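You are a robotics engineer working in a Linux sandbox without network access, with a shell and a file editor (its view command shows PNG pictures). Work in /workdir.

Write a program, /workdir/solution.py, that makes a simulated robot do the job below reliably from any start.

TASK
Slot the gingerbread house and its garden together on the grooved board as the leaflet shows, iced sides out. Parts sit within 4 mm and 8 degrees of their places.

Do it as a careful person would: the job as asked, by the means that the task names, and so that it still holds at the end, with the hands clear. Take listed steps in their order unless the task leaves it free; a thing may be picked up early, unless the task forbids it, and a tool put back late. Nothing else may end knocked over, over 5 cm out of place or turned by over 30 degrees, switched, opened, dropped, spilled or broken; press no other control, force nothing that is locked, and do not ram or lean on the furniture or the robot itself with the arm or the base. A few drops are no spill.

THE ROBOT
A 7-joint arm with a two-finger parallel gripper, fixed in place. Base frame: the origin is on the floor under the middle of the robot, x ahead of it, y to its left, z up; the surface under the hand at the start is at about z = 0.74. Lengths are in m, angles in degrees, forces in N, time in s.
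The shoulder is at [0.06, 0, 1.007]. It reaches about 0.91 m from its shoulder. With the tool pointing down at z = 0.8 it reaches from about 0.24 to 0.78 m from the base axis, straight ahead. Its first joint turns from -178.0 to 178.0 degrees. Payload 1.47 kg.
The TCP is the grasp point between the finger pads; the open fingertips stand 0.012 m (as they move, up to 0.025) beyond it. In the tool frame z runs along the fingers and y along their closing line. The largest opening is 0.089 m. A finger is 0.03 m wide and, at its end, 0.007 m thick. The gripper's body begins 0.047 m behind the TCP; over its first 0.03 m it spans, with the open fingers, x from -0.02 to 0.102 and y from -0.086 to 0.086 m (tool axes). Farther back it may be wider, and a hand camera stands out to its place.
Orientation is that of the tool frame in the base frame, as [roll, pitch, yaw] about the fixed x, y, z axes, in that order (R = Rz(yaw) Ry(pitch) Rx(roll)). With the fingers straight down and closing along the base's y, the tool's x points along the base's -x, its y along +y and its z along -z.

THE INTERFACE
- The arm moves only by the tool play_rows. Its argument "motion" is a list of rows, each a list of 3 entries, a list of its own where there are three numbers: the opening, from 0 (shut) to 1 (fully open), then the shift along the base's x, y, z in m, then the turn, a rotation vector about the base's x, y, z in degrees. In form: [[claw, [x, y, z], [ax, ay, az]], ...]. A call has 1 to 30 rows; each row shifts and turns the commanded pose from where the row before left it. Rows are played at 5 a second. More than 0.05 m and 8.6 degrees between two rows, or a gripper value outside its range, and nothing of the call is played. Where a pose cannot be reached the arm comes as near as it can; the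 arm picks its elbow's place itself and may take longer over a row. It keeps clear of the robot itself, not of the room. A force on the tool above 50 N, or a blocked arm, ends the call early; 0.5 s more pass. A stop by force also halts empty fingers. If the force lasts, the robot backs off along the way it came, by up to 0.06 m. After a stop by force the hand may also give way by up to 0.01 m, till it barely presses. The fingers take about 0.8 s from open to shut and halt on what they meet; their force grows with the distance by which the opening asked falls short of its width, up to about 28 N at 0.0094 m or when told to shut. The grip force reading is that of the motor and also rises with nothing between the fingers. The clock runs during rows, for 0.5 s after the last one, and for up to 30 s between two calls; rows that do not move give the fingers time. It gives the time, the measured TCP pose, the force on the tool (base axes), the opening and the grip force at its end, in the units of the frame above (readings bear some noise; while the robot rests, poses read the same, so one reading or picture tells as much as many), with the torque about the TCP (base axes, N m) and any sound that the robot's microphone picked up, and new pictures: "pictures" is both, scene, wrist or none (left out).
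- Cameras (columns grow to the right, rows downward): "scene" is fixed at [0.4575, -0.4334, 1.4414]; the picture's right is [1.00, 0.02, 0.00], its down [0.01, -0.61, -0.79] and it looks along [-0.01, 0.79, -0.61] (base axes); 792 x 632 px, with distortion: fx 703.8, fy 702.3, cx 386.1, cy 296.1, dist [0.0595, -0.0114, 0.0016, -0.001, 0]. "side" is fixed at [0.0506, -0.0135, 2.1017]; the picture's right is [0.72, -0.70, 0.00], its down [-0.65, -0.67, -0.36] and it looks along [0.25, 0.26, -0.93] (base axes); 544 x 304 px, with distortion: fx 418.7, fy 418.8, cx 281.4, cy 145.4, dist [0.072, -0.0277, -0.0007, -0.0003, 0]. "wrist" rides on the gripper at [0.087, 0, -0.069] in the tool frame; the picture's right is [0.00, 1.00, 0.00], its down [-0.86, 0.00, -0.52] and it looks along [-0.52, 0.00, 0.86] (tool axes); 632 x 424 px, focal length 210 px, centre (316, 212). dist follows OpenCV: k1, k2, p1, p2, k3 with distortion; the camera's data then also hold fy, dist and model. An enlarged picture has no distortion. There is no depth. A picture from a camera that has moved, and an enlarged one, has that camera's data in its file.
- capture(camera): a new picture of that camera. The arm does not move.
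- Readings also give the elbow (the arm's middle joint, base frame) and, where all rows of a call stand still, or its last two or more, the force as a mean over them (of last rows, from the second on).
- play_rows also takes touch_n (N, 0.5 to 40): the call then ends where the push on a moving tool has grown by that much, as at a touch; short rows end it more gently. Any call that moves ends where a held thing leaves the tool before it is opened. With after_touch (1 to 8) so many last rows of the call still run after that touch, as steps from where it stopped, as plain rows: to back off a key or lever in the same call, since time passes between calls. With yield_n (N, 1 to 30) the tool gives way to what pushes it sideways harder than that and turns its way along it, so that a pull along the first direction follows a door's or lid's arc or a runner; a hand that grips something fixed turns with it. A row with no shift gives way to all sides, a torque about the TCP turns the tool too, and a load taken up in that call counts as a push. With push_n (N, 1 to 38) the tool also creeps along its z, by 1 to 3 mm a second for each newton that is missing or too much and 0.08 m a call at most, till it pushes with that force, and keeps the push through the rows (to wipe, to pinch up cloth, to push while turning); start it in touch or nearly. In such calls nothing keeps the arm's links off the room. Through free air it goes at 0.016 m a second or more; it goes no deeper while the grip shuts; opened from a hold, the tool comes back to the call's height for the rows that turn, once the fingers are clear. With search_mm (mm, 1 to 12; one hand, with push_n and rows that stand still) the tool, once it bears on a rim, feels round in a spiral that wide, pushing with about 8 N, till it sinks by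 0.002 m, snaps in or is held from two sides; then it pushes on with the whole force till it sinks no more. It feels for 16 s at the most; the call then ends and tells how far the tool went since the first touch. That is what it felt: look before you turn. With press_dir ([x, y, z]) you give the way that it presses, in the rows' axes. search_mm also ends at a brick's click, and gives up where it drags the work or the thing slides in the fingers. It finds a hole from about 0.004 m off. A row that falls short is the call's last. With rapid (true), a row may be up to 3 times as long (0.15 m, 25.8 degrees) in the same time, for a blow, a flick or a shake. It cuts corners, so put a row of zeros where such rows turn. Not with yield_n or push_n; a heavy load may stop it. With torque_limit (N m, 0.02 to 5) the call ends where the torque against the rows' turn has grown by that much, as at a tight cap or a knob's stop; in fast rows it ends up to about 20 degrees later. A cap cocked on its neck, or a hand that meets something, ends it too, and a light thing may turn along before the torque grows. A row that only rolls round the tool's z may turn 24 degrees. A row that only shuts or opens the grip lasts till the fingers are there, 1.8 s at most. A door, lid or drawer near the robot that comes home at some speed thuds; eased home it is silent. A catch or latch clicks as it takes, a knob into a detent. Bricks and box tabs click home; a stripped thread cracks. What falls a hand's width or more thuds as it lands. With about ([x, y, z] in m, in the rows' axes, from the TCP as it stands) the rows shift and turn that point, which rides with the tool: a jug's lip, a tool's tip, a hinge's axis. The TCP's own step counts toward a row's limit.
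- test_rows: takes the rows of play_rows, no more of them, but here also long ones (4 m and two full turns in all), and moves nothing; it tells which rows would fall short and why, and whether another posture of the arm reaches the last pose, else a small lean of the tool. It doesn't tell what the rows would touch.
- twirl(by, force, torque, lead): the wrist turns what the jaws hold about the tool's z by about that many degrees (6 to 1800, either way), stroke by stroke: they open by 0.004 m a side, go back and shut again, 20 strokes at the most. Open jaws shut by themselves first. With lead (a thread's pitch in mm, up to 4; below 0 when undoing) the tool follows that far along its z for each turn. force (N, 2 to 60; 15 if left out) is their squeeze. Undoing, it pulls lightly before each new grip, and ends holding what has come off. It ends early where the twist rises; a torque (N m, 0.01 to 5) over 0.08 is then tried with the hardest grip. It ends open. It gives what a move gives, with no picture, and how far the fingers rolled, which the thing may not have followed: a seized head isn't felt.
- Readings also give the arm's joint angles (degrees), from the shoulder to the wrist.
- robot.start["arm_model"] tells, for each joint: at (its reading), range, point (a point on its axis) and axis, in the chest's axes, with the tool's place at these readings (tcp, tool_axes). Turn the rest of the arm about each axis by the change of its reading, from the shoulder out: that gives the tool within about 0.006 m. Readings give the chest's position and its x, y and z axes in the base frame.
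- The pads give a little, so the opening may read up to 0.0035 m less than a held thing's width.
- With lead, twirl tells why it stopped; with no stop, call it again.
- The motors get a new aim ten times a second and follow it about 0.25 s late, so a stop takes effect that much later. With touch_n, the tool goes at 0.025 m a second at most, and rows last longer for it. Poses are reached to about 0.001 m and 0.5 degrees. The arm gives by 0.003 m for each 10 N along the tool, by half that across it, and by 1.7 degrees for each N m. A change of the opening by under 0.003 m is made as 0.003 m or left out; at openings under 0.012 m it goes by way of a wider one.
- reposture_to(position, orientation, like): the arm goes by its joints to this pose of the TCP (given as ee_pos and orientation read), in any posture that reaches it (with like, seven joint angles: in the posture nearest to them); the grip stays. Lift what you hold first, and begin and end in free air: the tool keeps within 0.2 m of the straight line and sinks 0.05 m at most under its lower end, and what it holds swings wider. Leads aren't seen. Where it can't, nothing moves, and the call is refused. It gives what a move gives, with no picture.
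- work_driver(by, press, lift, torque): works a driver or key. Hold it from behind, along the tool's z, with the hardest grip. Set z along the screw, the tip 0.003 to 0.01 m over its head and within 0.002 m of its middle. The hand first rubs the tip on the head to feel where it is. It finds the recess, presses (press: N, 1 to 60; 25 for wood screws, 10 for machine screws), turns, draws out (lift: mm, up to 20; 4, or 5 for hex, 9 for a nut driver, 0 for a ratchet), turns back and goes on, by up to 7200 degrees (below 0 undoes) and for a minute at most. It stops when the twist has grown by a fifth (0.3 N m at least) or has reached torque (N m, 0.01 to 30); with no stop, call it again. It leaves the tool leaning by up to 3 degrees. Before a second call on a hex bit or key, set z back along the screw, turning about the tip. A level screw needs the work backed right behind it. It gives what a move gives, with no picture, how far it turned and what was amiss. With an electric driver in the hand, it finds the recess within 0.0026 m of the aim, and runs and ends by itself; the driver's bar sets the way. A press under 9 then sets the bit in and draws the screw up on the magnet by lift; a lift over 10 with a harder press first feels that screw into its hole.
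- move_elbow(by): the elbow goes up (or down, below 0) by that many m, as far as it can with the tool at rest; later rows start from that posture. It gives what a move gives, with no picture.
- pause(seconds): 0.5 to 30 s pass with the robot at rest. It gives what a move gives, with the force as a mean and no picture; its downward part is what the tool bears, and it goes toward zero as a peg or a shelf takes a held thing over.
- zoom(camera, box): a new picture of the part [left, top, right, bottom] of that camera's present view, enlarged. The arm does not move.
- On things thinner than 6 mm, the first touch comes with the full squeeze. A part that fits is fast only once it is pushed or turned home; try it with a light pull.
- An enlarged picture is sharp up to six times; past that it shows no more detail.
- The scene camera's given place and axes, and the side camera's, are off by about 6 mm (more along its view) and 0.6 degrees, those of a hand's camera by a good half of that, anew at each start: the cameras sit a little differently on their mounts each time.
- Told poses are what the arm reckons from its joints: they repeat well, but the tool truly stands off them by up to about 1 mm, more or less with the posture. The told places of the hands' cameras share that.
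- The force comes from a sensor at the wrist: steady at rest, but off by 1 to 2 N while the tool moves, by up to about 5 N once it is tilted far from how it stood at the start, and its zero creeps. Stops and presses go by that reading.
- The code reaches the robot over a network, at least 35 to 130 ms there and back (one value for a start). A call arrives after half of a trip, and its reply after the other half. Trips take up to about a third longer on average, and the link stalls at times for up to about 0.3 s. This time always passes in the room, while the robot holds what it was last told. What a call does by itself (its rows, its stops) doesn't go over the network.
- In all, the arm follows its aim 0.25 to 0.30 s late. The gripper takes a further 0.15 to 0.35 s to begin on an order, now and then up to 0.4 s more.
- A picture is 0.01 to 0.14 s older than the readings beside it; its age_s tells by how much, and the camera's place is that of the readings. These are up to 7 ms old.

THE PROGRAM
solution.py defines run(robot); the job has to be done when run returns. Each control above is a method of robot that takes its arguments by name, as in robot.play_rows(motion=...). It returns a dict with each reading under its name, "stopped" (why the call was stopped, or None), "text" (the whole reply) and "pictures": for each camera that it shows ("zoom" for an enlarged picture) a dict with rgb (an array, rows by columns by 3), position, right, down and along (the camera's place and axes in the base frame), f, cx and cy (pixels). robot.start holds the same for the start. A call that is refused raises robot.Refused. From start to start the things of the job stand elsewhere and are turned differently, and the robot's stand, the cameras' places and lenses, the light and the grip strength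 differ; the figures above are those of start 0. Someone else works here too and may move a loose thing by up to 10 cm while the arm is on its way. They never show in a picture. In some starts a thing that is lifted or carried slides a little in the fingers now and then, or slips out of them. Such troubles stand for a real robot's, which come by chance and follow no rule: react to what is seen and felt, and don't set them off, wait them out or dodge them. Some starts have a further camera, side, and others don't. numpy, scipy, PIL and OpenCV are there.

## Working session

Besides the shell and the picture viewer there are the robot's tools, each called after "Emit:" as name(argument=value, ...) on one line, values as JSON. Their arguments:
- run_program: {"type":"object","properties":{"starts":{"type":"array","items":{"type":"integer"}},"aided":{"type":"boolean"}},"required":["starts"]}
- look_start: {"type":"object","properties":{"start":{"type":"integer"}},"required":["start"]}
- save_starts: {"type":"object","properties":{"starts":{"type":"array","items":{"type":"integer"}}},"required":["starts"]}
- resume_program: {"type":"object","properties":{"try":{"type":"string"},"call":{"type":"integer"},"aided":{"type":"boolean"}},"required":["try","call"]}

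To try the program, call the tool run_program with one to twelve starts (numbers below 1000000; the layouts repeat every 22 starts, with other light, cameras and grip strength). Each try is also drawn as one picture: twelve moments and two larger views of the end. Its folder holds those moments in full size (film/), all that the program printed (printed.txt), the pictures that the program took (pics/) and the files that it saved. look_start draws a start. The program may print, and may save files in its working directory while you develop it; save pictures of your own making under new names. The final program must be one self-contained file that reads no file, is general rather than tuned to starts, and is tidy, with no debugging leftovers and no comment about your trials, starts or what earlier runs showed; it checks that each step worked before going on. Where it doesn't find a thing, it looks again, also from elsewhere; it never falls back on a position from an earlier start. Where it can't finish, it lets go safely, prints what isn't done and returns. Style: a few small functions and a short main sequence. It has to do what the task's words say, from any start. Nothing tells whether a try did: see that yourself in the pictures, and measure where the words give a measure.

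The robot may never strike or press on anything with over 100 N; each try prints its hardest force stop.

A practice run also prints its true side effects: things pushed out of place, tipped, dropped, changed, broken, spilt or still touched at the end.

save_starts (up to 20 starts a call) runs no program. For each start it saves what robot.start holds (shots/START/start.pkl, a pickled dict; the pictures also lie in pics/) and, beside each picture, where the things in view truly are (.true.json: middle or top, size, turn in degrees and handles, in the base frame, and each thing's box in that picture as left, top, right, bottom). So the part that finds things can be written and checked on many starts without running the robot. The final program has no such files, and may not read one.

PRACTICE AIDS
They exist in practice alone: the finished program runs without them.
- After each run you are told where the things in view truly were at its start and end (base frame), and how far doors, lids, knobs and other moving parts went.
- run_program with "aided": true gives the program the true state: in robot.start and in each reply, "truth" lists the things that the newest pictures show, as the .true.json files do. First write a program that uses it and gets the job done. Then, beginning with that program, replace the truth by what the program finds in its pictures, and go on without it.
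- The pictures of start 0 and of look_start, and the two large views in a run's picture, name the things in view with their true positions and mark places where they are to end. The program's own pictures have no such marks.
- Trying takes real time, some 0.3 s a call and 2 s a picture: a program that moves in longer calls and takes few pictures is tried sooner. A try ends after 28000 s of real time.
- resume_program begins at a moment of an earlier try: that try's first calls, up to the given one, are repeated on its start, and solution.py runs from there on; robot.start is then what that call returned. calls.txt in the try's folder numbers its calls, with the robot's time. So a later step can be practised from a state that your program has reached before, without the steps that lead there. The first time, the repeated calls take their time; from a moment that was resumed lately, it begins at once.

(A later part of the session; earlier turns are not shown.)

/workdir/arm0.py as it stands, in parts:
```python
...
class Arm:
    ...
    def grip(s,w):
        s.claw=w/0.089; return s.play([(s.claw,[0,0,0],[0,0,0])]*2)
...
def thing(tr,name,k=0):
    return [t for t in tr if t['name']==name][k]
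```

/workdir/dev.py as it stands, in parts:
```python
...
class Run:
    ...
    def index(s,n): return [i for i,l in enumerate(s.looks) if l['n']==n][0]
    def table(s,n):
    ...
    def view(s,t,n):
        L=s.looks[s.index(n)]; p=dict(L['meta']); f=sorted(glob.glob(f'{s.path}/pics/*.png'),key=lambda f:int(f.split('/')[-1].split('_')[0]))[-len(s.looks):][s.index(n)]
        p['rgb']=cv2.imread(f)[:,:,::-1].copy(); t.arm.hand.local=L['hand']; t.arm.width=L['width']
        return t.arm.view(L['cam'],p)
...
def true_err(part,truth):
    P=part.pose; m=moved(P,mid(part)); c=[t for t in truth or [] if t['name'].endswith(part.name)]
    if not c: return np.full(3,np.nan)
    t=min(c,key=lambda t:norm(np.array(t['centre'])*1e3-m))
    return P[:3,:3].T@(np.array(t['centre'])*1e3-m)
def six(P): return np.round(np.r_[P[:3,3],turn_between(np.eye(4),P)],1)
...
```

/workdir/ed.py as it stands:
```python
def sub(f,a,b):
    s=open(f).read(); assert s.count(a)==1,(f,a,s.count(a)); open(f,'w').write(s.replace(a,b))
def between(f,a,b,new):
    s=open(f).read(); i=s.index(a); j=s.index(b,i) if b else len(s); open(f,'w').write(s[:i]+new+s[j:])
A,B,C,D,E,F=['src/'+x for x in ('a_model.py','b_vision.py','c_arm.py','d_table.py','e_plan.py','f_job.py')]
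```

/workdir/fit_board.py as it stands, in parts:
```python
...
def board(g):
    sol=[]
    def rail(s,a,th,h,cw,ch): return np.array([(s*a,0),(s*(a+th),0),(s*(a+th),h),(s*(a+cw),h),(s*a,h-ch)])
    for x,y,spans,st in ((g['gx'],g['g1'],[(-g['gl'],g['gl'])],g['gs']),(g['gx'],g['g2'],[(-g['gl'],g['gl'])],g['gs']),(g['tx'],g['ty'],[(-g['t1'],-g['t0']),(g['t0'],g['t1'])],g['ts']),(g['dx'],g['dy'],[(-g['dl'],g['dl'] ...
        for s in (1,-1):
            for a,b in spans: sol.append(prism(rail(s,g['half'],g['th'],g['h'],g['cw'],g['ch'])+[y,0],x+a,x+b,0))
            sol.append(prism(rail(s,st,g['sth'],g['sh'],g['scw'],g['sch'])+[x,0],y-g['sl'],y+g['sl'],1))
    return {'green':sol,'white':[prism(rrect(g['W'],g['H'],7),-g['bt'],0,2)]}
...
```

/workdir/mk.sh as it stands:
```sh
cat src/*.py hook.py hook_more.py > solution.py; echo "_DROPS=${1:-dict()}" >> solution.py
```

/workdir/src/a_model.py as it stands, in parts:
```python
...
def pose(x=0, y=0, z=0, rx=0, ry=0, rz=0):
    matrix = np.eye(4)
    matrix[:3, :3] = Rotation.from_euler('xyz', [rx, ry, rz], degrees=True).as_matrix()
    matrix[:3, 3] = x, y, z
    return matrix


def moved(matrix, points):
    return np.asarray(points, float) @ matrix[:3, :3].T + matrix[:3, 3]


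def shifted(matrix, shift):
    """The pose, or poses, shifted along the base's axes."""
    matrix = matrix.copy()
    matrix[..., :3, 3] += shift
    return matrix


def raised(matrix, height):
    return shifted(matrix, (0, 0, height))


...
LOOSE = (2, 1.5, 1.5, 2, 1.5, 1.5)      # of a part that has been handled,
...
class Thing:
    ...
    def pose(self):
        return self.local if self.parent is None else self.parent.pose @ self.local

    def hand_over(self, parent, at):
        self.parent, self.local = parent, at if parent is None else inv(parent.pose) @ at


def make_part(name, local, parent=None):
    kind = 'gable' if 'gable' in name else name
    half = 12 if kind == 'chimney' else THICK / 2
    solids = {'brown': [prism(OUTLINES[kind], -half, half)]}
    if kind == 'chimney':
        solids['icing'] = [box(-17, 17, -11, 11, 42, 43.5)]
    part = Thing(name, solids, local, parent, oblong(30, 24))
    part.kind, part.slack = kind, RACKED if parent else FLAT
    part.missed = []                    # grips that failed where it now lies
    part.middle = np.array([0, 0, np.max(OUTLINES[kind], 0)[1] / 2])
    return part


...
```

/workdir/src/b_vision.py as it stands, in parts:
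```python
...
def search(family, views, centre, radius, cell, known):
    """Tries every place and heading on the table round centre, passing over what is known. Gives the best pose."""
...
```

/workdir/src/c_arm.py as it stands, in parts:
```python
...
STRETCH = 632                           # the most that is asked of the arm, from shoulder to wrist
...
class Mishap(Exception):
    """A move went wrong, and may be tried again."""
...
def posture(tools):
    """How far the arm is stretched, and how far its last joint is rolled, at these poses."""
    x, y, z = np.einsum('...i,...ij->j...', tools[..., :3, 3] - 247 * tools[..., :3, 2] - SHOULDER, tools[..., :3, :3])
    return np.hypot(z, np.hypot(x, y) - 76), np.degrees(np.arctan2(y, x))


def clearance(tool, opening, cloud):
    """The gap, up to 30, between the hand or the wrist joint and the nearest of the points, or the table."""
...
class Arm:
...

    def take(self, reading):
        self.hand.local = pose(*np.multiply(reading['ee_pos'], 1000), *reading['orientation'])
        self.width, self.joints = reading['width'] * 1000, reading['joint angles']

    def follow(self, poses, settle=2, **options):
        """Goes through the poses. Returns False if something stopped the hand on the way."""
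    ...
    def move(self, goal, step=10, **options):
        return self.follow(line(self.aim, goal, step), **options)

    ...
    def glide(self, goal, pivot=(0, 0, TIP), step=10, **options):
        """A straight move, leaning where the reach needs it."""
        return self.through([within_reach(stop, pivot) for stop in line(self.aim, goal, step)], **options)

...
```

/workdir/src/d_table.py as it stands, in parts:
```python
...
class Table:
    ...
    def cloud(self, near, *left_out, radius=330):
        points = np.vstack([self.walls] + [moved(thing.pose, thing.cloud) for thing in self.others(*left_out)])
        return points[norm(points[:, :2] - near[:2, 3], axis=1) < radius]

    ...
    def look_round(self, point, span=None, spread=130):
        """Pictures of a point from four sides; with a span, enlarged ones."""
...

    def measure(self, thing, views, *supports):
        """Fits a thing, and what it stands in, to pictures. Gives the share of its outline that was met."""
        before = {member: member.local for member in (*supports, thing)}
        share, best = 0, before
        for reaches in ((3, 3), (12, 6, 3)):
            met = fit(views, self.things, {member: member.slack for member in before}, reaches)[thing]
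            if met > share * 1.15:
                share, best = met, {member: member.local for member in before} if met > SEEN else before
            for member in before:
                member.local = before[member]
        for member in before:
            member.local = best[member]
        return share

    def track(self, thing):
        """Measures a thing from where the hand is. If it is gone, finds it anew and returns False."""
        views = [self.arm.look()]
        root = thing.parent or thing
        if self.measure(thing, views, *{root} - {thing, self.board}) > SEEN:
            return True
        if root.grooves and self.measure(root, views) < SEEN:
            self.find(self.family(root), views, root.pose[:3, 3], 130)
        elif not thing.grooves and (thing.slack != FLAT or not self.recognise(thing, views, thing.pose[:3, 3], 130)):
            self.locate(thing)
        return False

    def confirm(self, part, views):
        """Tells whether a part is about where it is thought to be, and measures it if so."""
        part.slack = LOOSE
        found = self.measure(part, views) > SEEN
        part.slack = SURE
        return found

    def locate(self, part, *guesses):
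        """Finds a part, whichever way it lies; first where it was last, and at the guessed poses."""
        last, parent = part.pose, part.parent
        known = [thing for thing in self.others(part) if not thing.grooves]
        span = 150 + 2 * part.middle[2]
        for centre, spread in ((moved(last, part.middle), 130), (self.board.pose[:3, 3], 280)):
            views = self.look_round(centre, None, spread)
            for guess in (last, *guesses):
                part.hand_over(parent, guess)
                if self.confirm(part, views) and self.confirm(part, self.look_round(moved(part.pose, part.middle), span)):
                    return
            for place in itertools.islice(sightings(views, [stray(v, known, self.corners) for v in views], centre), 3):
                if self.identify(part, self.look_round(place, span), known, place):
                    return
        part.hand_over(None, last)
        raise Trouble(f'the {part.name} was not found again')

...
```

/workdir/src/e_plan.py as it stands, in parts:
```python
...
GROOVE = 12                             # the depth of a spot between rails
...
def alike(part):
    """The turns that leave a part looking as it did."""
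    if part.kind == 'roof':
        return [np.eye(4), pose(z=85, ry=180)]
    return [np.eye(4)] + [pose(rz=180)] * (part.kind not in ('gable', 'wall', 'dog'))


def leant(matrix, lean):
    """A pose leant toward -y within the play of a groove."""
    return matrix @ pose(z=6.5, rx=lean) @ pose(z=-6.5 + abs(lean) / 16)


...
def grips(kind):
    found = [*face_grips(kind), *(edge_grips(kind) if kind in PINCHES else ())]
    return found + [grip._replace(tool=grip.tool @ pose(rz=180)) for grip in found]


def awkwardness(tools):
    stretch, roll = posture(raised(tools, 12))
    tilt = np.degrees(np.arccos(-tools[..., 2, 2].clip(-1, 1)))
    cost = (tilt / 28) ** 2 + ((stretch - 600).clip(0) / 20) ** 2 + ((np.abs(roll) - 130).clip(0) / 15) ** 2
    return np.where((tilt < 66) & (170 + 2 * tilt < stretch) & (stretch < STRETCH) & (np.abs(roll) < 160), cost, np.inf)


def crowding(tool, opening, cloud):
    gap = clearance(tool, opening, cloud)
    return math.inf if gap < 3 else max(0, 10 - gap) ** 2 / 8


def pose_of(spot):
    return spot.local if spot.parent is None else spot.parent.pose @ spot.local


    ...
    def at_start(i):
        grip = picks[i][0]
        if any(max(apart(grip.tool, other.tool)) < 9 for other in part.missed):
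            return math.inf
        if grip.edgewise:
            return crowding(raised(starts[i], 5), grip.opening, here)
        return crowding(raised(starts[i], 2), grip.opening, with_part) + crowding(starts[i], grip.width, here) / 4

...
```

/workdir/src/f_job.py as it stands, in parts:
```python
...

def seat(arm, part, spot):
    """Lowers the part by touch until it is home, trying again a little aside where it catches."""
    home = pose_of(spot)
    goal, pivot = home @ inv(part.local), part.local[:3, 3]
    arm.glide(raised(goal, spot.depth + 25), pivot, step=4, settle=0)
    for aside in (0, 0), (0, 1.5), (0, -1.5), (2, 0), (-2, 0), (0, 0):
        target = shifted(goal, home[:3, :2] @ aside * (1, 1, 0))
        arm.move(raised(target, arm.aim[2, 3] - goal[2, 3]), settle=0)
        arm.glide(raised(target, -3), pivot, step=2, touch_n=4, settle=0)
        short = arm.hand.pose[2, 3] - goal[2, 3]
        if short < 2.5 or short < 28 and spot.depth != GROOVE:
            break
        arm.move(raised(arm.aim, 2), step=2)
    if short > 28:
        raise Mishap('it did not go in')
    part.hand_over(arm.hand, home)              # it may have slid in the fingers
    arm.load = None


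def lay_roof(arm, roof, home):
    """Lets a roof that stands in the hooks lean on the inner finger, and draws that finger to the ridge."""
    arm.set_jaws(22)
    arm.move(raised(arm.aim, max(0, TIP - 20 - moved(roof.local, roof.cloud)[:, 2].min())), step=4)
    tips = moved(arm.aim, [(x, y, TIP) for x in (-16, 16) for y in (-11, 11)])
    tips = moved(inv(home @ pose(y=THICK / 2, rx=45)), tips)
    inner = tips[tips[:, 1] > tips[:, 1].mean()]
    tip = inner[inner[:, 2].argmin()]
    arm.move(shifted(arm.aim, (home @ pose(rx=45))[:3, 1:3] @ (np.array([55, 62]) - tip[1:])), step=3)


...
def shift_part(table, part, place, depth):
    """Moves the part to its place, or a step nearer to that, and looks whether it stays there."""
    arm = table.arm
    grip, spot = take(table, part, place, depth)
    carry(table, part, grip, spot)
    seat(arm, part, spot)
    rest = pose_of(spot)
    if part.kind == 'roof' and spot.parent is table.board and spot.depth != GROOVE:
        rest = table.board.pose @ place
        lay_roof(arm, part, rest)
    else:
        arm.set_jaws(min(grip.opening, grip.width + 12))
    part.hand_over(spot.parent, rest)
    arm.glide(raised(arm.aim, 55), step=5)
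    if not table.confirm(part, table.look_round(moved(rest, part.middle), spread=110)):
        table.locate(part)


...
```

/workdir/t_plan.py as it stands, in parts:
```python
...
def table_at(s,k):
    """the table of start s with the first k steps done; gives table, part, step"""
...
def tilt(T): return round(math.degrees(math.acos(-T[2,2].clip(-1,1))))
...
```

```bash
cd /workdir && cat > t_v.py <<'E'
from t_plan import *
for s,k in ((3,9),):
    t,part,step=table_at(s,k); t0=time.time()
    here=t.cloud(part.pose,part); print(six(part.pose),six(t.board.pose@step[1]))
    for lean in (4,7):
      for turn in alike(part):
        E=t.board.pose@leant(step[1],lean)@turn; ar=t.cloud(E,part); res=[]
        for g in grips('fence'):
            st=part.pose@g.tool; end=E@g.tool
            if g.edgewise or tilt(st)>45: continue
            c=[clearance(st,7,here),clearance(end,19,ar),clearance(end,7,ar)]
            if min(c)>3: res.append((round(min(c),1),tilt(st),round(g.cost),np.round(posture(st)).tolist(),np.round(posture(end)).tolist()))
        res.sort(reverse=True); print(lean,len(res)); [print('   ',r) for r in res[:8]]
E
python3 t_v.py
```

```text
[338.2 250.2 748.   -0.   -0.  -91.2] [358.9   7.4 750.   -0.1  -0.  -60.2]
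4 42
    (np.float64(6.5), 20, 26, [377.0, 40.0], [173.0, 99.0])
    (np.float64(6.5), 20, 26, [377.0, -140.0], [173.0, -81.0])
    (np.float64(6.2), 30, 39, [415.0, 38.0], [170.0, 88.0])
    (np.float64(6.2), 30, 39, [415.0, -142.0], [170.0, -92.0])
    (np.float64(5.9), 20, 37, [373.0, 40.0], [174.0, 100.0])
    (np.float64(5.9), 20, 37, [373.0, -140.0], [174.0, -80.0])
    (np.float64(5.5), 40, 37, [435.0, 39.0], [174.0, 80.0])
    (np.float64(5.5), 40, 37, [435.0, -141.0], [174.0, -100.0])
4 42
    (np.float64(6.5), 20, 26, [239.0, 61.0], [173.0, -81.0])
    (np.float64(6.5), 20, 26, [239.0, -119.0], [173.0, 99.0])
    (np.float64(6.2), 30, 39, [221.0, 70.0], [170.0, -92.0])
    (np.float64(6.2), 30, 39, [221.0, -110.0], [170.0, 88.0])
    (np.float64(5.9), 20, 37, [242.0, 60.0], [174.0, -80.0])
    (np.float64(5.9), 20, 37, [242.0, -120.0], [174.0, 100.0])
    (np.float64(5.5), 40, 37, [218.0, 79.0], [174.0, -100.0])
    (np.float64(5.5), 40, 37, [218.0, -101.0], [174.0, 80.0])
7 50
    (np.float64(6.5), 20, 26, [377.0, 40.0], [159.0, 99.0])
    (np.float64(6.5), 20, 26, [377.0, -140.0], [159.0, -81.0])
    (np.float64(6.3), 30, 62, [396.0, 40.0], [159.0, 91.0])
    (np.float64(6.3), 30, 62, [396.0, -140.0], [159.0, -89.0])
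    (np.float64(6.2), 30, 39, [415.0, 38.0], [157.0, 86.0])
    (np.float64(6.2), 30, 39, [415.0, -142.0], [157.0, -94.0])
    (np.float64(5.9), 20, 37, [373.0, 40.0], [160.0, 100.0])
    (np.float64(5.9), 20, 37, [373.0, -140.0], [160.0, -80.0])
7 50
    (np.float64(6.5), 20, 26, [239.0, 61.0], [159.0, -81.0])
    (np.float64(6.5), 20, 26, [239.0, -119.0], [159.0, 99.0])
    (np.float64(6.3), 30, 62, [232.0, 67.0], [159.0, -89.0])
    (np.float64(6.3), 30, 62, [232.0, -113.0], [159.0, 91.0])
    (np.float64(6.2), 30, 39, [221.0, 70.0], [157.0, -94.0])
    (np.float64(6.2), 30, 39, [221.0, -110.0], [157.0, 86.0])
    (np.float64(5.9), 20, 37, [242.0, 60.0], [160.0, -80.0])
    (np.float64(5.9), 20, 37, [242.0, -120.0], [160.0, 100.0])
```

```bash
cd /workdir && python3 - <<'E'
from ed import *
between(E,"def awkwardness","def crowding",'''def awkwardness(tools):
    stretch, roll = posture(raised(tools, 12))
    tilt = np.degrees(np.arccos(-tools[..., 2, 2].clip(-1, 1)))
    strains = (tilt / 28, (stretch - 600) / 20, (170 + 2 * tilt - stretch) / 20, (np.abs(roll) - 130) / 15)
    possible = (tilt < 66) & (125 + 1.4 * tilt < stretch) & (stretch < STRETCH) & (np.abs(roll) < 160)
    return np.where(possible, sum(strain.clip(0) ** 2 for strain in strains), np.inf)


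''')
between(E,"        cost += at_start(i)","        if cost < math.inf:\n            heapq",'''        for height, spread in ((5 * grip.edgewise, 0), (5 * grip.edgewise, 12), (35, 12)):
            if cost < math.inf:
                cost += crowding(raised(ends[j, i], height), min(grip.opening, grip.width + spread), around(j))
        if cost < math.inf:
            cost += at_start(i)
''')
E
python3 t_plan.py plain 3 8 9; sh mk.sh
```

```text
3 F0>0 F0>0 F0>0 F0>0 F0>14 F0>14 F0>0 F30>30 F0>0 F10>11 F10>11 F0>0 38s
8 F20>20 F0>0 F0>0 F0>0 F0>14 F10>17 F0>0 F30>30 F0>0 F10>11 F10>11 F0>0 25s
9 F10>10 F0>0 F0>0 F0>0 F0>14 F0>14 F0>0 F10>10 F0>0 F10>11 F10>11 F0>0 33s
```

Emit:
run_program(starts=[3,7,9], aided=true)

```text
start 3: the program ran to its end; ended at 678 s after 310 calls; force stops 0; side effects: none; picture: runs/018_start3/film.png
truly, at the start (base frame, m): grooved board middle [0.48, -0.044, 0.749], turned -60.0 degrees; gingerbread fence middle [0.338, 0.25, 0.767], turned -91.0 degrees; gingerbread dog middle [0.394, 0.248, 0.778], turned -91.0 degrees; gingerbread wall middle [0.45, 0.248, 0.787], turned -91.0 degrees; gingerbread roof middle [0.507, 0.247, 0.79], turned -91.0 degrees; gingerbread door gable middle [0.563, 0.246, 0.815], turned -91.0 degrees; gingerbread fence middle [0.349, -0.402, 0.767], turned -71.0 degrees; gingerbread short tree middle [0.399, -0.384, 0.781], turned -71.0 degrees; gingerbread tall tree middle [0.45, -0.367, 0.797], turned -71.0 degrees; gingerbread wall middle [0.5, -0.35, 0.787], turned -71.0 degrees; gingerbread roof middle [0.55, -0.333, 0.79], turned -71.0 degrees; gingerbread window gable middle [0.6, -0.315, 0.815], turned -71.0 degrees; gingerbread chimney middle [0.358, 0.394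, 0.762], turned -114.0 degrees; cooling rack middle [0.45, 0.248, 0.75], turned -91.0 degrees; leaflet middle [0.81, 0.032, 0.873], turned -81.0 degrees
truly, at the end (base frame, m): grooved board middle [0.48, -0.044, 0.749], turned -60.0 degrees; gingerbread fence middle [0.36, 0.007, 0.769], turned 120.0 degrees; gingerbread dog middle [0.488, -0.157, 0.78], turned -60.0 degrees; gingerbread wall middle [0.461, 0.045, 0.789], turned -151.0 degrees; gingerbread roof middle [0.466, 0.038, 0.855], turned -150.0 degrees; gingerbread door gable middle [0.444, -0.014, 0.817], turned -60.0 degrees; gingerbread fence middle [0.419, -0.098, 0.772], turned -60.0 degrees; gingerbread short tree middle [0.569, -0.107, 0.783], turned -60.0 degrees; gingerbread tall tree middle [0.57, -0.107, 0.799], turned 30.0 degrees; gingerbread wall middle [0.502, -0.028, 0.789], turned 30.0 degrees; gingerbread roof middle [0.498, -0.022, 0.855], turned 30.0 degrees; gingerbread window gable middle [0.517, 0.028, 0.817], turned 120.0 degrees; gingerbread chimney middle [0.504, 0.02, 0.902], turned 120.0 degrees; cooling rack middle [0.475, -0.359, 0.75], turned -71.0 degrees

start 7: the program ran to its end; ended at 698 s after 328 calls; force stops 0; side effects: none; picture: runs/018_start7/film.png
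truly, at the start (base frame, m): grooved board middle [0.517, 0.13, 0.749], turned 51.0 degrees; gingerbread fence middle [0.399, 0.398, 0.767], turned -71.0 degrees; gingerbread dog middle [0.453, 0.416, 0.778], turned -71.0 degrees; gingerbread wall middle [0.505, 0.435, 0.787], turned -71.0 degrees; gingerbread roof middle [0.558, 0.454, 0.79], turned -71.0 degrees; gingerbread door gable middle [0.611, 0.473, 0.815], turned -71.0 degrees; gingerbread fence middle [0.477, -0.197, 0.767], turned -88.0 degrees; gingerbread short tree middle [0.53, -0.195, 0.781], turned -88.0 degrees; gingerbread tall tree middle [0.582, -0.193, 0.797], turned -88.0 degrees; gingerbread wall middle [0.635, -0.192, 0.787], turned -88.0 degrees; gingerbread roof middle [0.688, -0.19, 0.79], turned -88.0 degrees; gingerbread window gable middle [0.741, -0.189, 0.815], turned -88.0 degrees; gingerbread chimney middle [0.407, 0.595, 0.762], turned 150.0 degrees; cooling rack middle [0.505, 0.435, 0.75], turned -71.0 degrees; leaflet middle [0.831, 0.175, 0.873], turned -92.0 degrees
truly, at the end (base frame, m): grooved board middle [0.517, 0.13, 0.749], turned 51.0 degrees; gingerbread fence middle [0.59, 0.093, 0.769], turned 52.0 degrees; gingerbread dog middle [0.619, 0.177, 0.78], turned 52.0 degrees; gingerbread wall middle [0.496, 0.144, 0.789], turned 141.0 degrees; gingerbread roof middle [0.491, 0.138, 0.855], turned 142.0 degrees; gingerbread door gable middle [0.503, 0.085, 0.817], turned 52.0 degrees; gingerbread fence middle [0.514, -0.002, 0.769], turned -129.0 degrees; gingerbread short tree middle [0.544, 0.235, 0.783], turned 51.0 degrees; gingerbread tall tree middle [0.544, 0.235, 0.799], turned -38.0 degrees; gingerbread wall middle [0.444, 0.078, 0.789], turned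 -39.0 degrees; gingerbread roof middle [0.449, 0.083, 0.856], turned -38.0 degrees; gingerbread window gable middle [0.437, 0.137, 0.817], turned -128.0 degrees; gingerbread chimney middle [0.451, 0.126, 0.903], turned 52.0 degrees; cooling rack middle [0.505, 0.435, 0.75], turned -71.0 degrees; leaflet middle [0.831, 0.175, 0.873], turned -92.0 degrees; cooling rack middle [0.609, -0.193, 0.75], turned -88.0 degrees

start 9: the program ran to its end; ended at 725 s after 358 calls; force stops 0; side effects: none; picture: runs/018_start9/film.png
truly, at the start (base frame, m): grooved board middle [0.481, -0.099, 0.749], turned 163.0 degrees; gingerbread fence middle [0.317, 0.126, 0.767], turned -74.0 degrees; gingerbread dog middle [0.371, 0.141, 0.778], turned -74.0 degrees; gingerbread wall middle [0.425, 0.157, 0.787], turned -74.0 degrees; gingerbread roof middle [0.479, 0.173, 0.79], turned -74.0 degrees; gingerbread door gable middle [0.533, 0.189, 0.815], turned -74.0 degrees; gingerbread fence middle [0.383, -0.381, 0.767], turned -84.0 degrees; gingerbread short tree middle [0.436, -0.376, 0.781], turned -84.0 degrees; gingerbread tall tree middle [0.489, -0.371, 0.797], turned -84.0 degrees; gingerbread wall middle [0.541, -0.365, 0.787], turned -84.0 degrees; gingerbread roof middle [0.594, -0.36, 0.79], turned -84.0 degrees; gingerbread window gable middle [0.647, -0.355, 0.815], turned -84.0 degrees; gingerbread chimney middle [0.544, 0.304, 0.762], turned 14.0 degrees; cooling rack middle [0.515, -0.368, 0.75], turned -84.0 degrees
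truly, at the end (base frame, m): grooved board middle [0.481, -0.098, 0.749], turned 163.0 degrees; gingerbread fence middle [0.604, -0.053, 0.769], turned 164.0 degrees; gingerbread dog middle [0.399, -0.021, 0.78], turned 163.0 degrees; gingerbread wall middle [0.557, -0.147, 0.789], turned 73.0 degrees; gingerbread roof middle [0.55, -0.144, 0.855], turned 73.0 degrees; gingerbread door gable middle [0.529, -0.095, 0.817], turned 163.0 degrees; gingerbread fence middle [0.49, -0.018, 0.769], turned -17.0 degrees; gingerbread short tree middle [0.374, -0.113, 0.783], turned -17.0 degrees; gingerbread tall tree middle [0.373, -0.114, 0.799], turned -106.0 degrees; gingerbread wall middle [0.477, -0.124, 0.789], turned -107.0 degrees; gingerbread roof middle [0.484, -0.125, 0.855], turned -107.0 degrees; gingerbread window gable middle [0.505, -0.176, 0.817], turned -17.0 degrees; gingerbread chimney middle [0.51, -0.159, 0.902], turned 163.0 degrees; cooling rack middle [0.425, 0.157, 0.75], turned -74.0 degrees
Looking for the short tree: it slipped out of the fingers.
```

```bash
cd /workdir; cat > lg.py <<'E'
"""short digest of a run's dev.log: only the parts where something was unusual"""
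import sys,re,glob
for d in sorted(sum([glob.glob('/workdir/runs/%s*'%a) for a in sys.argv[1:]],[])):
    blocks=open(d+'/dev.log').read().split('== ')[1:]; print(d.split('/')[-1],len(blocks),'parts'); offs=[]
    for b in blocks:
        L=b.splitlines()
        low=[float(m) for m in re.findall(r'measure n=\d+ [a-z ]+ (0\.\d+)',b)]
        plain=b.count('plan ')==1 and b.count('touch')==1 and 'place True' in b and 'identify' not in b and ('!' not in b or b.startswith('chimney') and b.count('!')==1) and min(low,default=0)>0.55
        if plain: offs.append('%.0f'%max(map(abs,map(float,re.search(r'place True \[(\S+) (\S+) (\S+)',b).groups()))))
        else: print('==',b[:2600].replace('true-est ','').replace('  measure',' m').replace('\n','\n') ,end='')
    print('   plain offsets',*offs)
E
python3 lg.py 018
```

```text
018_start3 12 parts
== fence n=240
  plan F10 > board 11 depth 12
 m n=243 fence 0.68 [0.7 -0.8 0.0] yaw -0 tilt 0
  held n=246 w 6.1/7.0
 m n=248 board 0.80 [1.0 0.0 -1.8] yaw -1 tilt 6
  touch n=251 [-0.6 0.9 5.6 0.1 -0.1 0.2]
  touch n=254 [-0.2 1.8 6.1 0.1 -0.1 0.2]
  touch n=257 [-0.3 -0.3 6.3 0.1 -0.1 0.2]
  touch n=260 [2.4 0.8 7.5 0.1 -0.1 0.2]
  touch n=263 [-1.8 0.9 4.0 0.1 -0.1 0.2]
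  touch n=266 [-0.4 0.7 5.6 0.1 -0.1 0.2]
 m n=277 fence 0.82 [-0.1 0.1 2.5] yaw 0 tilt 6
  in place True [0.5 0.2 0.7 3.0 -0.4 -0.4] t None
== dog n=277
  plan F0 > board 0 depth 12
 m n=280 dog 0.62 [-0.0 0.1 0.0] yaw 0 tilt 0
  held n=283 w 5.6/7.0
 m n=285 board 0.63 [-0.2 -0.8 0.4] yaw 0 tilt 0
  touch n=288 [-0.2 0.7 5.7 -0.0 0.1 0.1]
  touch n=291 [0.7 1.1 7.0 -0.0 0.1 0.1]
  touch n=294 [-0.7 -1.2 4.9 -0.0 0.2 0.1]
  touch n=297 [0.6 -0.3 7.1 -0.0 0.2 0.1]
  touch n=300 [-1.6 0.4 0.4 -0.0 0.1 0.1]
 m n=310 dog 0.88 [0.1 -0.1 1.0] yaw 0 tilt 0
  in place True [-1.8 0.1 -0.7 -0.1 -0.3 -0.0] t None
   plain offsets 2 2 2 1 1 2 1 1 1 2
018_start7 12 parts
== short tree n=177
  plan F30 > board 30 depth 12
 m n=181 short tree 0.81 [0.1 0.5 -0.0] yaw 0 tilt 0
  held n=184 w 6.5/7.0
 m n=187 board 0.92 [0.4 -0.2 -6.1] yaw -0 tilt 3
  touch n=190 [0.4 -0.1 7.2 -0.1 0.2 0.1]
  touch n=193 [0.7 0.8 7.3 -0.2 0.2 0.0]
  touch n=196 [-0.1 -0.8 7.2 0.0 0.2 0.0]
  touch n=199 [2.0 -0.2 7.1 -0.1 0.2 0.1]
  touch n=202 [-0.2 0.7 6.8 -0.2 -0.3 0.2]
  touch n=205 [0.4 -0.2 6.8 -0.1 -0.1 0.1]
 m n=216 short tree 0.87 [-0.4 0.1 0.8] yaw -1 tilt 0
  in place True [0.5 -0.0 -0.9 -0.2 0.3 0.2] t None
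== fence n=260
  plan F10 > board 11 depth 12
 m n=263 fence 0.59 [2.1 -0.3 0.0] yaw -0 tilt 0
  held n=266 w 6.5/7.0
 m n=269 board 0.75 [2.5 -0.3 0.1] yaw -0 tilt 4
  touch n=272 [-1.4 0.0 4.3 -0.1 0.3 -0.2]
  touch n=275 [-0.3 1.1 5.8 -0.2 0.1 -0.1]
  touch n=278 [0.2 -0.6 6.7 -0.1 0.1 -0.0]
  touch n=281 [2.0 0.1 6.5 -0.1 0.1 -0.1]
  touch n=284 [-2.0 -0.0 -0.2 -0.1 0.1 -0.1]
 m n=294 fence 0.86 [0.4 -1.4 -0.5] yaw 1 tilt 0
  in place True [0.4 1.6 0.4 1.6 0.3 -0.5] t None
== dog n=294
  plan F0 > board 0 depth 12
 m n=297 dog 0.67 [0.3 0.4 -0.0] yaw -0 tilt 0
  held n=300 w 6.5/7.0
 m n=303 board 0.81 [-0.4 0.1 0.1] yaw 0 tilt 0
  touch n=306 [-0.4 -0.4 4.3 0.0 -0.1 -0.1]
  touch n=309 [0.1 1.2 5.3 -0.3 -0.1 -0.2]
  touch n=312 [-0.5 -0.7 4.2 0.0 -0.0 -0.2]
  touch n=315 [1.3 -0.5 6.9 -0.2 0.1 -0.3]
  touch n=318 [-2.3 -0.4 0.0 -0.1 0.1 0.2]
 m n=328 dog 0.88 [-0.5 -0.3 -0.0] yaw 1 tilt 0
  in place True [-1.9 0.1 -0.1 -0.2 -0.5 -0.3] t None
   plain offsets 1 1 2 1 1 1 1 1 1
018_start9 12 parts
== short tree n=179
  plan F10 > board 10 depth 12
 m n=182 short tree 0.75 [0.3 -0.3 0.0] yaw 0 tilt 0
  held n=185 w 6.5/7.0
   ! 186 stopped in row 17: the held thing left the tool; the commanded pose is now the measured on [] t 404.8
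 m n=195 short tree 0.09 [-1.6 -13.8 -43.3] yaw -4 tilt 0
 m n=195 short tree 0.39 [1.7 13.6 -0.8] yaw 176 tilt 0
  identify n=203 True [369 -125 782] [369 -125 749] normal [0.36 0.93 0.01] [0.8 -0.5 1.1] yaw 0 tilt 0
  in place False [2.5 13.0 -1.8 -0.0 1.4 175.4] t None
  plan F10 > board 10 depth 12
 m n=206 short tree 0.85 [0.8 -0.2 1.1] yaw 0 tilt 0
  held n=209 w 6.5/7.0
 m n=211 board 0.79 [-0.0 0.2 1.5] yaw -0 tilt 0
  touch n=214 [-0.6 -0.4 2.9 -0.1 0.2 0.1]
  touch n=217 [0.7 1.1 5.0 -0.2 0.2 0.0]
  touch n=220 [0.5 -0.9 4.7 -0.1 0.2 0.1]
  touch n=223 [3.0 -0.3 5.0 -0.1 -0.0 0.1]
  touch n=226 [-1.8 0.0 -1.8 -0.1 -0.0 0.1]
 m n=236 short tree 0.77 [-0.1 -0.8 0.8] yaw -0 tilt 0
  in place True [1.6 -0.5 -1.5 -0.3 0.0 -180.0] t None
== fence n=259
  plan F10 > board 11 depth 12
 m n=263 fence 0.83 [-1.3 -0.4 -0.0] yaw -0 tilt 0
  held n=266 w 5.9/7.0
 m n=269 board 0.71 [-1.0 0.0 -1.5] yaw 0 tilt 5
  touch n=272 [0.4 -0.0 4.7 -0.1 0.1 0.2]
  touch n=275 [0.9 1.2 4.2 -0.2 -0.1 0.1]
  touch n=278 [0.3 -0.7 5.1 0.0 0.1 0.2]
  touch n=281 [1.5 0.3 2.5 -0.1 0.1 0.2]
  touch n=284 [0.1 0.4 5.3 -0.1 -0.5 0.2]
  touch n=287 [0.8 0.1 4.5 0.0 -0.3 0.2]
 m n=298 fence 0.77 [0.2 0.2 0.0] yaw 1 tilt 0
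  in place True [0.9 0.6 -0.5 3.2 -0.0 0.1] t None
== dog n=319
  plan F0 > board 0 depth 12
 m n=323 dog 0.72 [-1.3 -0.3 0.0] yaw -0 tilt 0
  held n=326 w 5.9/7.0
 m n=329 board 0.85 [-0.8 -0.0 -2.7] yaw -0 tilt 3
  touch n=332 [-0.6 -0.1 3.4 0.2 0.2 0.2]
  touch n=335 [-0.5 0.8 3.4 0.1 0.3 0.2]
  touch n=338 [-0.6 -1.2 3.4 0.2 0.2 0.1]
  touch n=341 [-0.2 -0.1 3.1 -0.1 0.7 -0.1]
  touch n=344 [-2.0 0.1 3.3 0.1 0.1 -0.1]
  touch n=347 [-0.2 -0.1 3.1 0.1 0.1 -0.1]
 m n=358 dog 0.86 [0.8 -0.6 0.7] yaw 0 tilt 0
  in place True [-1.4 0.6 -1.3 -0.5 -0.2 -0.2] t None
   plain offsets 2 1 2 2 2 2 1 0 1
```

```bash
cd /workdir && cat > x_seat.py <<'E'
import numpy as np
def run(robot):
    def show(tag,r):
        t=[x for x in r.get('truth') or [] if 'fence' in x['name'] or 'dog' in x['name'] or 'short' in x['name']]
        t=min(t,key=lambda x:np.linalg.norm(np.subtract(x['centre'],r['ee_pos']))) if t else None
        known=('time_s','ee_pos','orientation','wrist_force','mean force','moment','width','grasp_force','joint','elbow','chest')
        print(tag,r['time_s'],r['ee_pos'],r['orientation'],r['wrist_force'],r['moment'],t and (t['centre'],t['tilt']),[l[:200] for l in r['text'].splitlines() if not l.startswith(known) and 'pic' not in l])
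    Z=[0,[0,0,0],[0,0,0]]
    show('a',robot.play_rows(motion=[Z],pictures='scene'))
    for i in range(2):
        show('b',robot.play_rows(motion=[Z]*12,push_n=7,yield_n=1.5,press_dir=[0,0,-1],pictures='scene'))
    show('c',robot.play_rows(motion=[[0.2,[0,0,0],[0,0,0]]]*3,pictures='scene'))
E
cp x_seat.py solution.py
```

```text
(no output)
```

Emit:
resume_program(try="018_start3", call=251, aided=true)

```text
start 3: the program ran to its end; ended at 592 s after 4 calls; force stops 0; side effects: none; picture: runs/019_start3/film.png
truly, at the start (base frame, m): grooved board middle [0.48, -0.044, 0.749], turned -60.0 degrees; gingerbread fence middle [0.338, 0.25, 0.767], turned -91.0 degrees; gingerbread dog middle [0.394, 0.248, 0.778], turned -91.0 degrees; gingerbread wall middle [0.45, 0.248, 0.787], turned -91.0 degrees; gingerbread roof middle [0.507, 0.247, 0.79], turned -91.0 degrees; gingerbread door gable middle [0.563, 0.246, 0.815], turned -91.0 degrees; gingerbread fence middle [0.349, -0.402, 0.767], turned -71.0 degrees; gingerbread short tree middle [0.399, -0.384, 0.781], turned -71.0 degrees; gingerbread tall tree middle [0.45, -0.367, 0.797], turned -71.0 degrees; gingerbread wall middle [0.5, -0.35, 0.787], turned -71.0 degrees; gingerbread roof middle [0.55, -0.333, 0.79], turned -71.0 degrees; gingerbread window gable middle [0.6, -0.315, 0.815], turned -71.0 degrees; gingerbread chimney middle [0.358, 0.394, 0.762], turned -114.0 degrees; cooling rack middle [0.45, 0.248, 0.75], turned -91.0 degrees; leaflet middle [0.81, 0.032, 0.873], turned -81.0 degrees
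truly, at the end (base frame, m): grooved board middle [0.48, -0.044, 0.749], turned -60.0 degrees; gingerbread fence middle [0.36, 0.007, 0.769], turned 120.0 degrees; gingerbread dog middle [0.394, 0.248, 0.778], turned -91.0 degrees; gingerbread wall middle [0.461, 0.045, 0.789], turned -151.0 degrees; gingerbread roof middle [0.466, 0.038, 0.855], turned -150.0 degrees; gingerbread door gable middle [0.444, -0.014, 0.817], turned -60.0 degrees; gingerbread fence middle [0.419, -0.097, 0.769], turned -60.0 degrees; gingerbread short tree middle [0.569, -0.107, 0.783], turned -60.0 degrees; gingerbread tall tree middle [0.57, -0.107, 0.799], turned 30.0 degrees; gingerbread wall middle [0.502, -0.028, 0.789], turned 30.0 degrees; gingerbread roof middle [0.498, -0.022, 0.855], turned 30.0 degrees; gingerbread window gable middle [0.517, 0.028, 0.817], turned 120.0 degrees; gingerbread chimney middle [0.504, 0.02, 0.902], turned 120.0 degrees; cooling rack middle [0.475, -0.359, 0.75], turned -71.0 degrees; cooling rack middle [0.45, 0.248, 0.75], turned -91.0 degrees; leaflet middle [0.81, 0.032, 0.873], turned -81.0 degrees
a 584.2 [0.4275, -0.1178, 0.7958] [-175.7, 10.0, -59.1] [-0.7, 2.4, -0.1] [-0.02, 0.01, 0.01] ([0.418, -0.098, 0.773], 5) []
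b 587.3 [0.4278, -0.1181, 0.7913] [-176.1, 12.4, -59.5] [0.5, 0.1, 5.3] [0.17, 0.19, 0.02] ([0.418, -0.098, 0.769], 4) []
b 590.4 [0.4281, -0.1182, 0.7907] [-176.3, 13.0, -59.3] [0.0, 0.7, 7.3] [0.21, 0.23, 0.02] ([0.418, -0.098, 0.769], 4) []
c 592.4 [0.4281, -0.1182, 0.7909] [-176.3, 13.1, -59.3] [-0.1, 0.8, -0.6] [-0.1, 0.0, 0.01] ([0.419, -0.097, 0.769], 0) []
```

```bash
cd /workdir && python3 - <<'E'
s=open('x_seat.py').read()
s=s.replace("""    for i in range(2):
""","""    show('s',robot.play_rows(motion=[Z]*3,push_n=7,search_mm=4,press_dir=[0,0,-1],pictures='scene'))
    for i in range(1):
""")
open('solution.py','w').write(s)
E
```

```text
(no output)
```

Emit:
resume_program(try="018_start3", call=260, aided=true)

```text
start 3: the program ran to its end; ended at 606 s after 4 calls; force stops 0; side effects: none; picture: runs/020_start3/film.png
truly, at the start (base frame, m): grooved board middle [0.48, -0.044, 0.749], turned -60.0 degrees; gingerbread fence middle [0.338, 0.25, 0.767], turned -91.0 degrees; gingerbread dog middle [0.394, 0.248, 0.778], turned -91.0 degrees; gingerbread wall middle [0.45, 0.248, 0.787], turned -91.0 degrees; gingerbread roof middle [0.507, 0.247, 0.79], turned -91.0 degrees; gingerbread door gable middle [0.563, 0.246, 0.815], turned -91.0 degrees; gingerbread fence middle [0.349, -0.402, 0.767], turned -71.0 degrees; gingerbread short tree middle [0.399, -0.384, 0.781], turned -71.0 degrees; gingerbread tall tree middle [0.45, -0.367, 0.797], turned -71.0 degrees; gingerbread wall middle [0.5, -0.35, 0.787], turned -71.0 degrees; gingerbread roof middle [0.55, -0.333, 0.79], turned -71.0 degrees; gingerbread window gable middle [0.6, -0.315, 0.815], turned -71.0 degrees; gingerbread chimney middle [0.358,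 0.394, 0.762], turned -114.0 degrees; cooling rack middle [0.45, 0.248, 0.75], turned -91.0 degrees; leaflet middle [0.81, 0.032, 0.873], turned -81.0 degrees
truly, at the end (base frame, m): grooved board middle [0.48, -0.044, 0.749], turned -60.0 degrees; gingerbread fence middle [0.36, 0.007, 0.769], turned 120.0 degrees; gingerbread dog middle [0.394, 0.248, 0.778], turned -91.0 degrees; gingerbread wall middle [0.46, 0.045, 0.789], turned -151.0 degrees; gingerbread roof middle [0.466, 0.038, 0.855], turned -150.0 degrees; gingerbread door gable middle [0.444, -0.014, 0.817], turned -60.0 degrees; gingerbread fence middle [0.42, -0.101, 0.773], turned -61.0 degrees; gingerbread short tree middle [0.569, -0.107, 0.783], turned -60.0 degrees; gingerbread tall tree middle [0.57, -0.107, 0.799], turned 30.0 degrees; gingerbread wall middle [0.502, -0.028, 0.789], turned 30.0 degrees; gingerbread roof middle [0.498, -0.022, 0.855], turned 30.0 degrees; gingerbread window gable middle [0.517, 0.028, 0.817], turned 120.0 degrees; gingerbread chimney middle [0.503, 0.02, 0.902], turned 120.0 degrees; cooling rack middle [0.475, -0.359, 0.75], turned -71.0 degrees; cooling rack middle [0.45, 0.248, 0.75], turned -91.0 degrees; leaflet middle [0.81, 0.032, 0.873], turned -81.0 degrees
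a 594.2 [0.4291, -0.1203, 0.7975] [-175.8, 9.9, -59.1] [-0.3, 0.8, -0.4] [-0.11, -0.02, 0.0] ([0.419, -0.101, 0.774], 5) []
s 601.2 [0.4266, -0.1208, 0.7969] [-175.0, 9.5, -59.0] [0.7, 1.8, -0.4] [-0.02, -0.01, -0.06] ([0.418, -0.101, 0.774], 7) ['the tool went since the first touch: [-0.0024, -0.0005, -0.0001]', 'stopped in row 3: it sank and bears again, or is held from two sides; the commanded pose is now the measured one']
b 604.3 [0.4271, -0.1211, 0.7966] [-174.8, 9.1, -58.9] [0.5, 1.9, 6.9] [-0.05, -0.02, -0.03] ([0.418, -0.102, 0.774], 7) []
c 606.4 [0.4271, -0.1212, 0.7968] [-174.7, 9.1, -59.0] [0.2, 0.5, -1.1] [-0.06, 0.03, 0.02] ([0.42, -0.101, 0.773], 7) []
```

Emit:
resume_program(try="018_start7", call=190, aided=true)

```text
start 7: the program ran to its end; ended at 434 s after 4 calls; force stops 0; side effects: none; picture: runs/021_start7/film.png
truly, at the start (base frame, m): grooved board middle [0.517, 0.13, 0.749], turned 51.0 degrees; gingerbread fence middle [0.399, 0.398, 0.767], turned -71.0 degrees; gingerbread dog middle [0.453, 0.416, 0.778], turned -71.0 degrees; gingerbread wall middle [0.505, 0.435, 0.787], turned -71.0 degrees; gingerbread roof middle [0.558, 0.454, 0.79], turned -71.0 degrees; gingerbread door gable middle [0.611, 0.473, 0.815], turned -71.0 degrees; gingerbread fence middle [0.477, -0.197, 0.767], turned -88.0 degrees; gingerbread short tree middle [0.53, -0.195, 0.781], turned -88.0 degrees; gingerbread tall tree middle [0.582, -0.193, 0.797], turned -88.0 degrees; gingerbread wall middle [0.635, -0.192, 0.787], turned -88.0 degrees; gingerbread roof middle [0.688, -0.19, 0.79], turned -88.0 degrees; gingerbread window gable middle [0.741, -0.189, 0.815], turned -88.0 degrees; gingerbread chimney middle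 [0.407, 0.595, 0.762], turned 150.0 degrees; cooling rack middle [0.505, 0.435, 0.75], turned -71.0 degrees; leaflet middle [0.831, 0.175, 0.873], turned -92.0 degrees
truly, at the end (base frame, m): grooved board middle [0.515, 0.128, 0.749], turned 52.0 degrees; gingerbread fence middle [0.399, 0.398, 0.767], turned -71.0 degrees; gingerbread dog middle [0.453, 0.416, 0.778], turned -71.0 degrees; gingerbread wall middle [0.494, 0.142, 0.789], turned 142.0 degrees; gingerbread roof middle [0.489, 0.136, 0.855], turned 142.0 degrees; gingerbread door gable middle [0.501, 0.082, 0.817], turned 52.0 degrees; gingerbread fence middle [0.477, -0.197, 0.767], turned -88.0 degrees; gingerbread short tree middle [0.54, 0.234, 0.783], turned 52.0 degrees; gingerbread tall tree middle [0.582, -0.193, 0.797], turned -88.0 degrees; gingerbread wall middle [0.443, 0.075, 0.789], turned -38.0 degrees; gingerbread roof middle [0.448, 0.081, 0.856], turned -38.0 degrees; gingerbread window gable middle [0.435, 0.134, 0.817], turned -128.0 degrees; gingerbread chimney middle [0.449, 0.123, 0.903], turned 52.0 degrees; cooling rack middle [0.505, 0.435, 0.75], turned -71.0 degrees; leaflet middle [0.831, 0.175, 0.873], turned -92.0 degrees; cooling rack middle [0.609, -0.193, 0.75], turned -88.0 degrees
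a 411.7 [0.5494, 0.2425, 0.8037] [179.9, 30.2, 51.4] [0.1, -0.3, 1.4] [0.1, -0.04, -0.01] ([0.544, 0.236, 0.784], 3) []
s 428.9 [0.5446, 0.2418, 0.8018] [178.2, 30.0, 51.1] [-1.7, -1.4, 8.7] [0.14, -0.03, 0.0] ([0.54, 0.234, 0.783], 2) ['the tool went since the first touch: [-0.0054, -0.0015, -0.0015]']
b 431.9 [0.5447, 0.2417, 0.8018] [178.2, 30.0, 51.2] [-0.8, -0.3, 6.6] [0.15, -0.08, 0.01] ([0.54, 0.234, 0.783], 2) []
c 433.9 [0.5447, 0.2416, 0.8019] [178.2, 30.0, 51.2] [0.1, 0.0, 0.9] [0.06, -0.02, 0.0] ([0.54, 0.234, 0.783], 0) []
```

```bash
cd /workdir && cat > t_v.py <<'E'
from dev import *
import dev
_fe=find_edges
D=[0]
def fe(view,colour,pixels,normals,reach):
    s,seen=_fe(view,colour,pixels,normals,reach); return s+D[0]*(colour=='brown'),seen
dev.find_edges=fe
jobs=[]
for run in ('018_start3','018_start7','018_start9'):
    r=Run(run); L=r.looks; i=0
    while i<len(L):
        if L[i]['stage']=='take': jobs.append(('take',r,[L[i]['n']])); i+=1
        elif L[i]['stage']=='placed': jobs.append(('placed',r,[l['n'] for l in L[i:i+4]])); i+=4
        else: i+=1
res={}
for kind,r,ns in jobs:
    t,part=r.table(ns[-1]); views=[r.view(t,n) for n in ns]; truth=r.looks[r.index(ns[-1])]['truth']
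    keep={x:x.local for x in t.things}
    for d in (0,0.3,0.6):
        D[0]=d
        for x in t.things: x.local=keep[x]
        if kind=='placed': part.slack=LOOSE; sh=t.measure(part,views)
        else: sh=t.measure(part,views,*({part.parent}-{None}))
        res.setdefault((kind,d),[]).append(np.r_[true_err(part,truth),sh])
for k,v in res.items(): v=np.array(v); print(k,len(v),'mean',np.round(np.nanmean(v,0),2),'rms',np.round(np.sqrt(np.nanmean(v**2,0)),2),'max',np.round(np.nanmax(abs(v),0),1))
E
python3 t_v.py
```

```text
('take', 0) 37 mean [ 0.31 -0.11 -0.11  0.82] rms [0.82 0.35 0.34 0.82] max [2.1 0.8 1.1 0.9]
('take', 0.3) 37 mean [ 0.29 -0.12 -0.11  0.79] rms [0.8  0.36 0.34 0.8 ] max [2.1 0.8 1.  0.9]
('take', 0.6) 37 mean [ 0.28 -0.13 -0.11  0.76] rms [0.78 0.37 0.34 0.77] max [2.1 0.8 1.  0.9]
('placed', 0) 36 mean [ 0.03 -0.03  0.71  0.89] rms [0.3  0.58 1.08 0.89] max [0.8 1.4 2.5 1. ]
('placed', 0.3) 36 mean [0.01 0.03 0.21 0.88] rms [0.29 0.51 0.75 0.88] max [0.6 1.3 2.1 1. ]
('placed', 0.6) 36 mean [ 0.03  0.08 -0.28  0.87] rms [0.31 0.48 0.78 0.87] max [0.7 1.3 2.2 1. ]
```

```bash
cd /workdir && python3 - <<'E'
from ed import *
between(F,"def seat(","def lay_roof",'''def seat(arm, part, spot):
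    """Lowers the part by touch until it is home, trying again a little aside where it catches."""
    home = pose_of(spot)
    goal, pivot = home @ inv(part.local), part.local[:3, 3]
    short = lambda: arm.hand.pose[2, 3] - goal[2, 3]
    arm.glide(raised(goal, spot.depth + 25), pivot, step=4, settle=0)
    highest = 0
    for aside in (0, 0), (-2.5, 0), (2.5, 0), (0, 1.5), (0, -1.5), (0, 0):
        target = shifted(goal, home[:3, :2] @ aside * (1, 1, 0))
        arm.move(raised(target, arm.aim[2, 3] - goal[2, 3]), settle=0, touch_n=4)
        arm.glide(raised(target, -3), pivot, step=2, touch_n=4, settle=0)
        if 1.5 < short() < SLIDE and spot.depth >= GROOVE:
            arm.follow([], settle=12, push_n=6, yield_n=1.5, press_dir=[0, 0, -1])     # the chamfers guide it in
            arm.aim = arm.hand.pose
        highest = max(highest, short())
        if short() < SLIDE and (short() < max(2.5, highest - 4) or spot.depth != GROOVE):
            break
        arm.move(raised(arm.aim, 3), step=2)
    if short() > SLIDE:
        raise Mishap('it did not go in')
    part.hand_over(arm.hand, home)
    arm.load = None


''')
sub(F,'''def take(''','''SLIDE = 26                              # how far a part may have slid down between the fingers


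def take(''')
sub(F,"table.look_round(moved(rest, part.middle), spread=110)):","table.look_round(moved(rest, part.middle), part.span, 110)):")
sub(A,"    part.missed = []","    part.span = 150 + 2 * part.middle[2]            # how much a close picture of it shows\n    part.missed = []")
sub(D,"        span = 150 + 2 * part.middle[2]\n","")
sub(D,"self.confirm(part, self.look_round(moved(part.pose, part.middle), span)):","self.confirm(part, self.look_round(moved(part.pose, part.middle), part.span)):")
sub(D,"self.look_round(place, span)","self.look_round(place, part.span)")
sub(D,"def measure(self, thing, views, *supports):","def measure(self, thing, views):")
sub(D,"for member in (*supports, thing)}","for member in (thing.parent, thing) if member}")
sub(D,"self.measure(thing, views, *{root} - {thing, self.board})","self.measure(thing, views)")
E
sh mk.sh '{0:.45,2:.45,4:.4,6:.4,7:.4,8:.4,9:.4,11:.4}'
```

```text
(no output)
```

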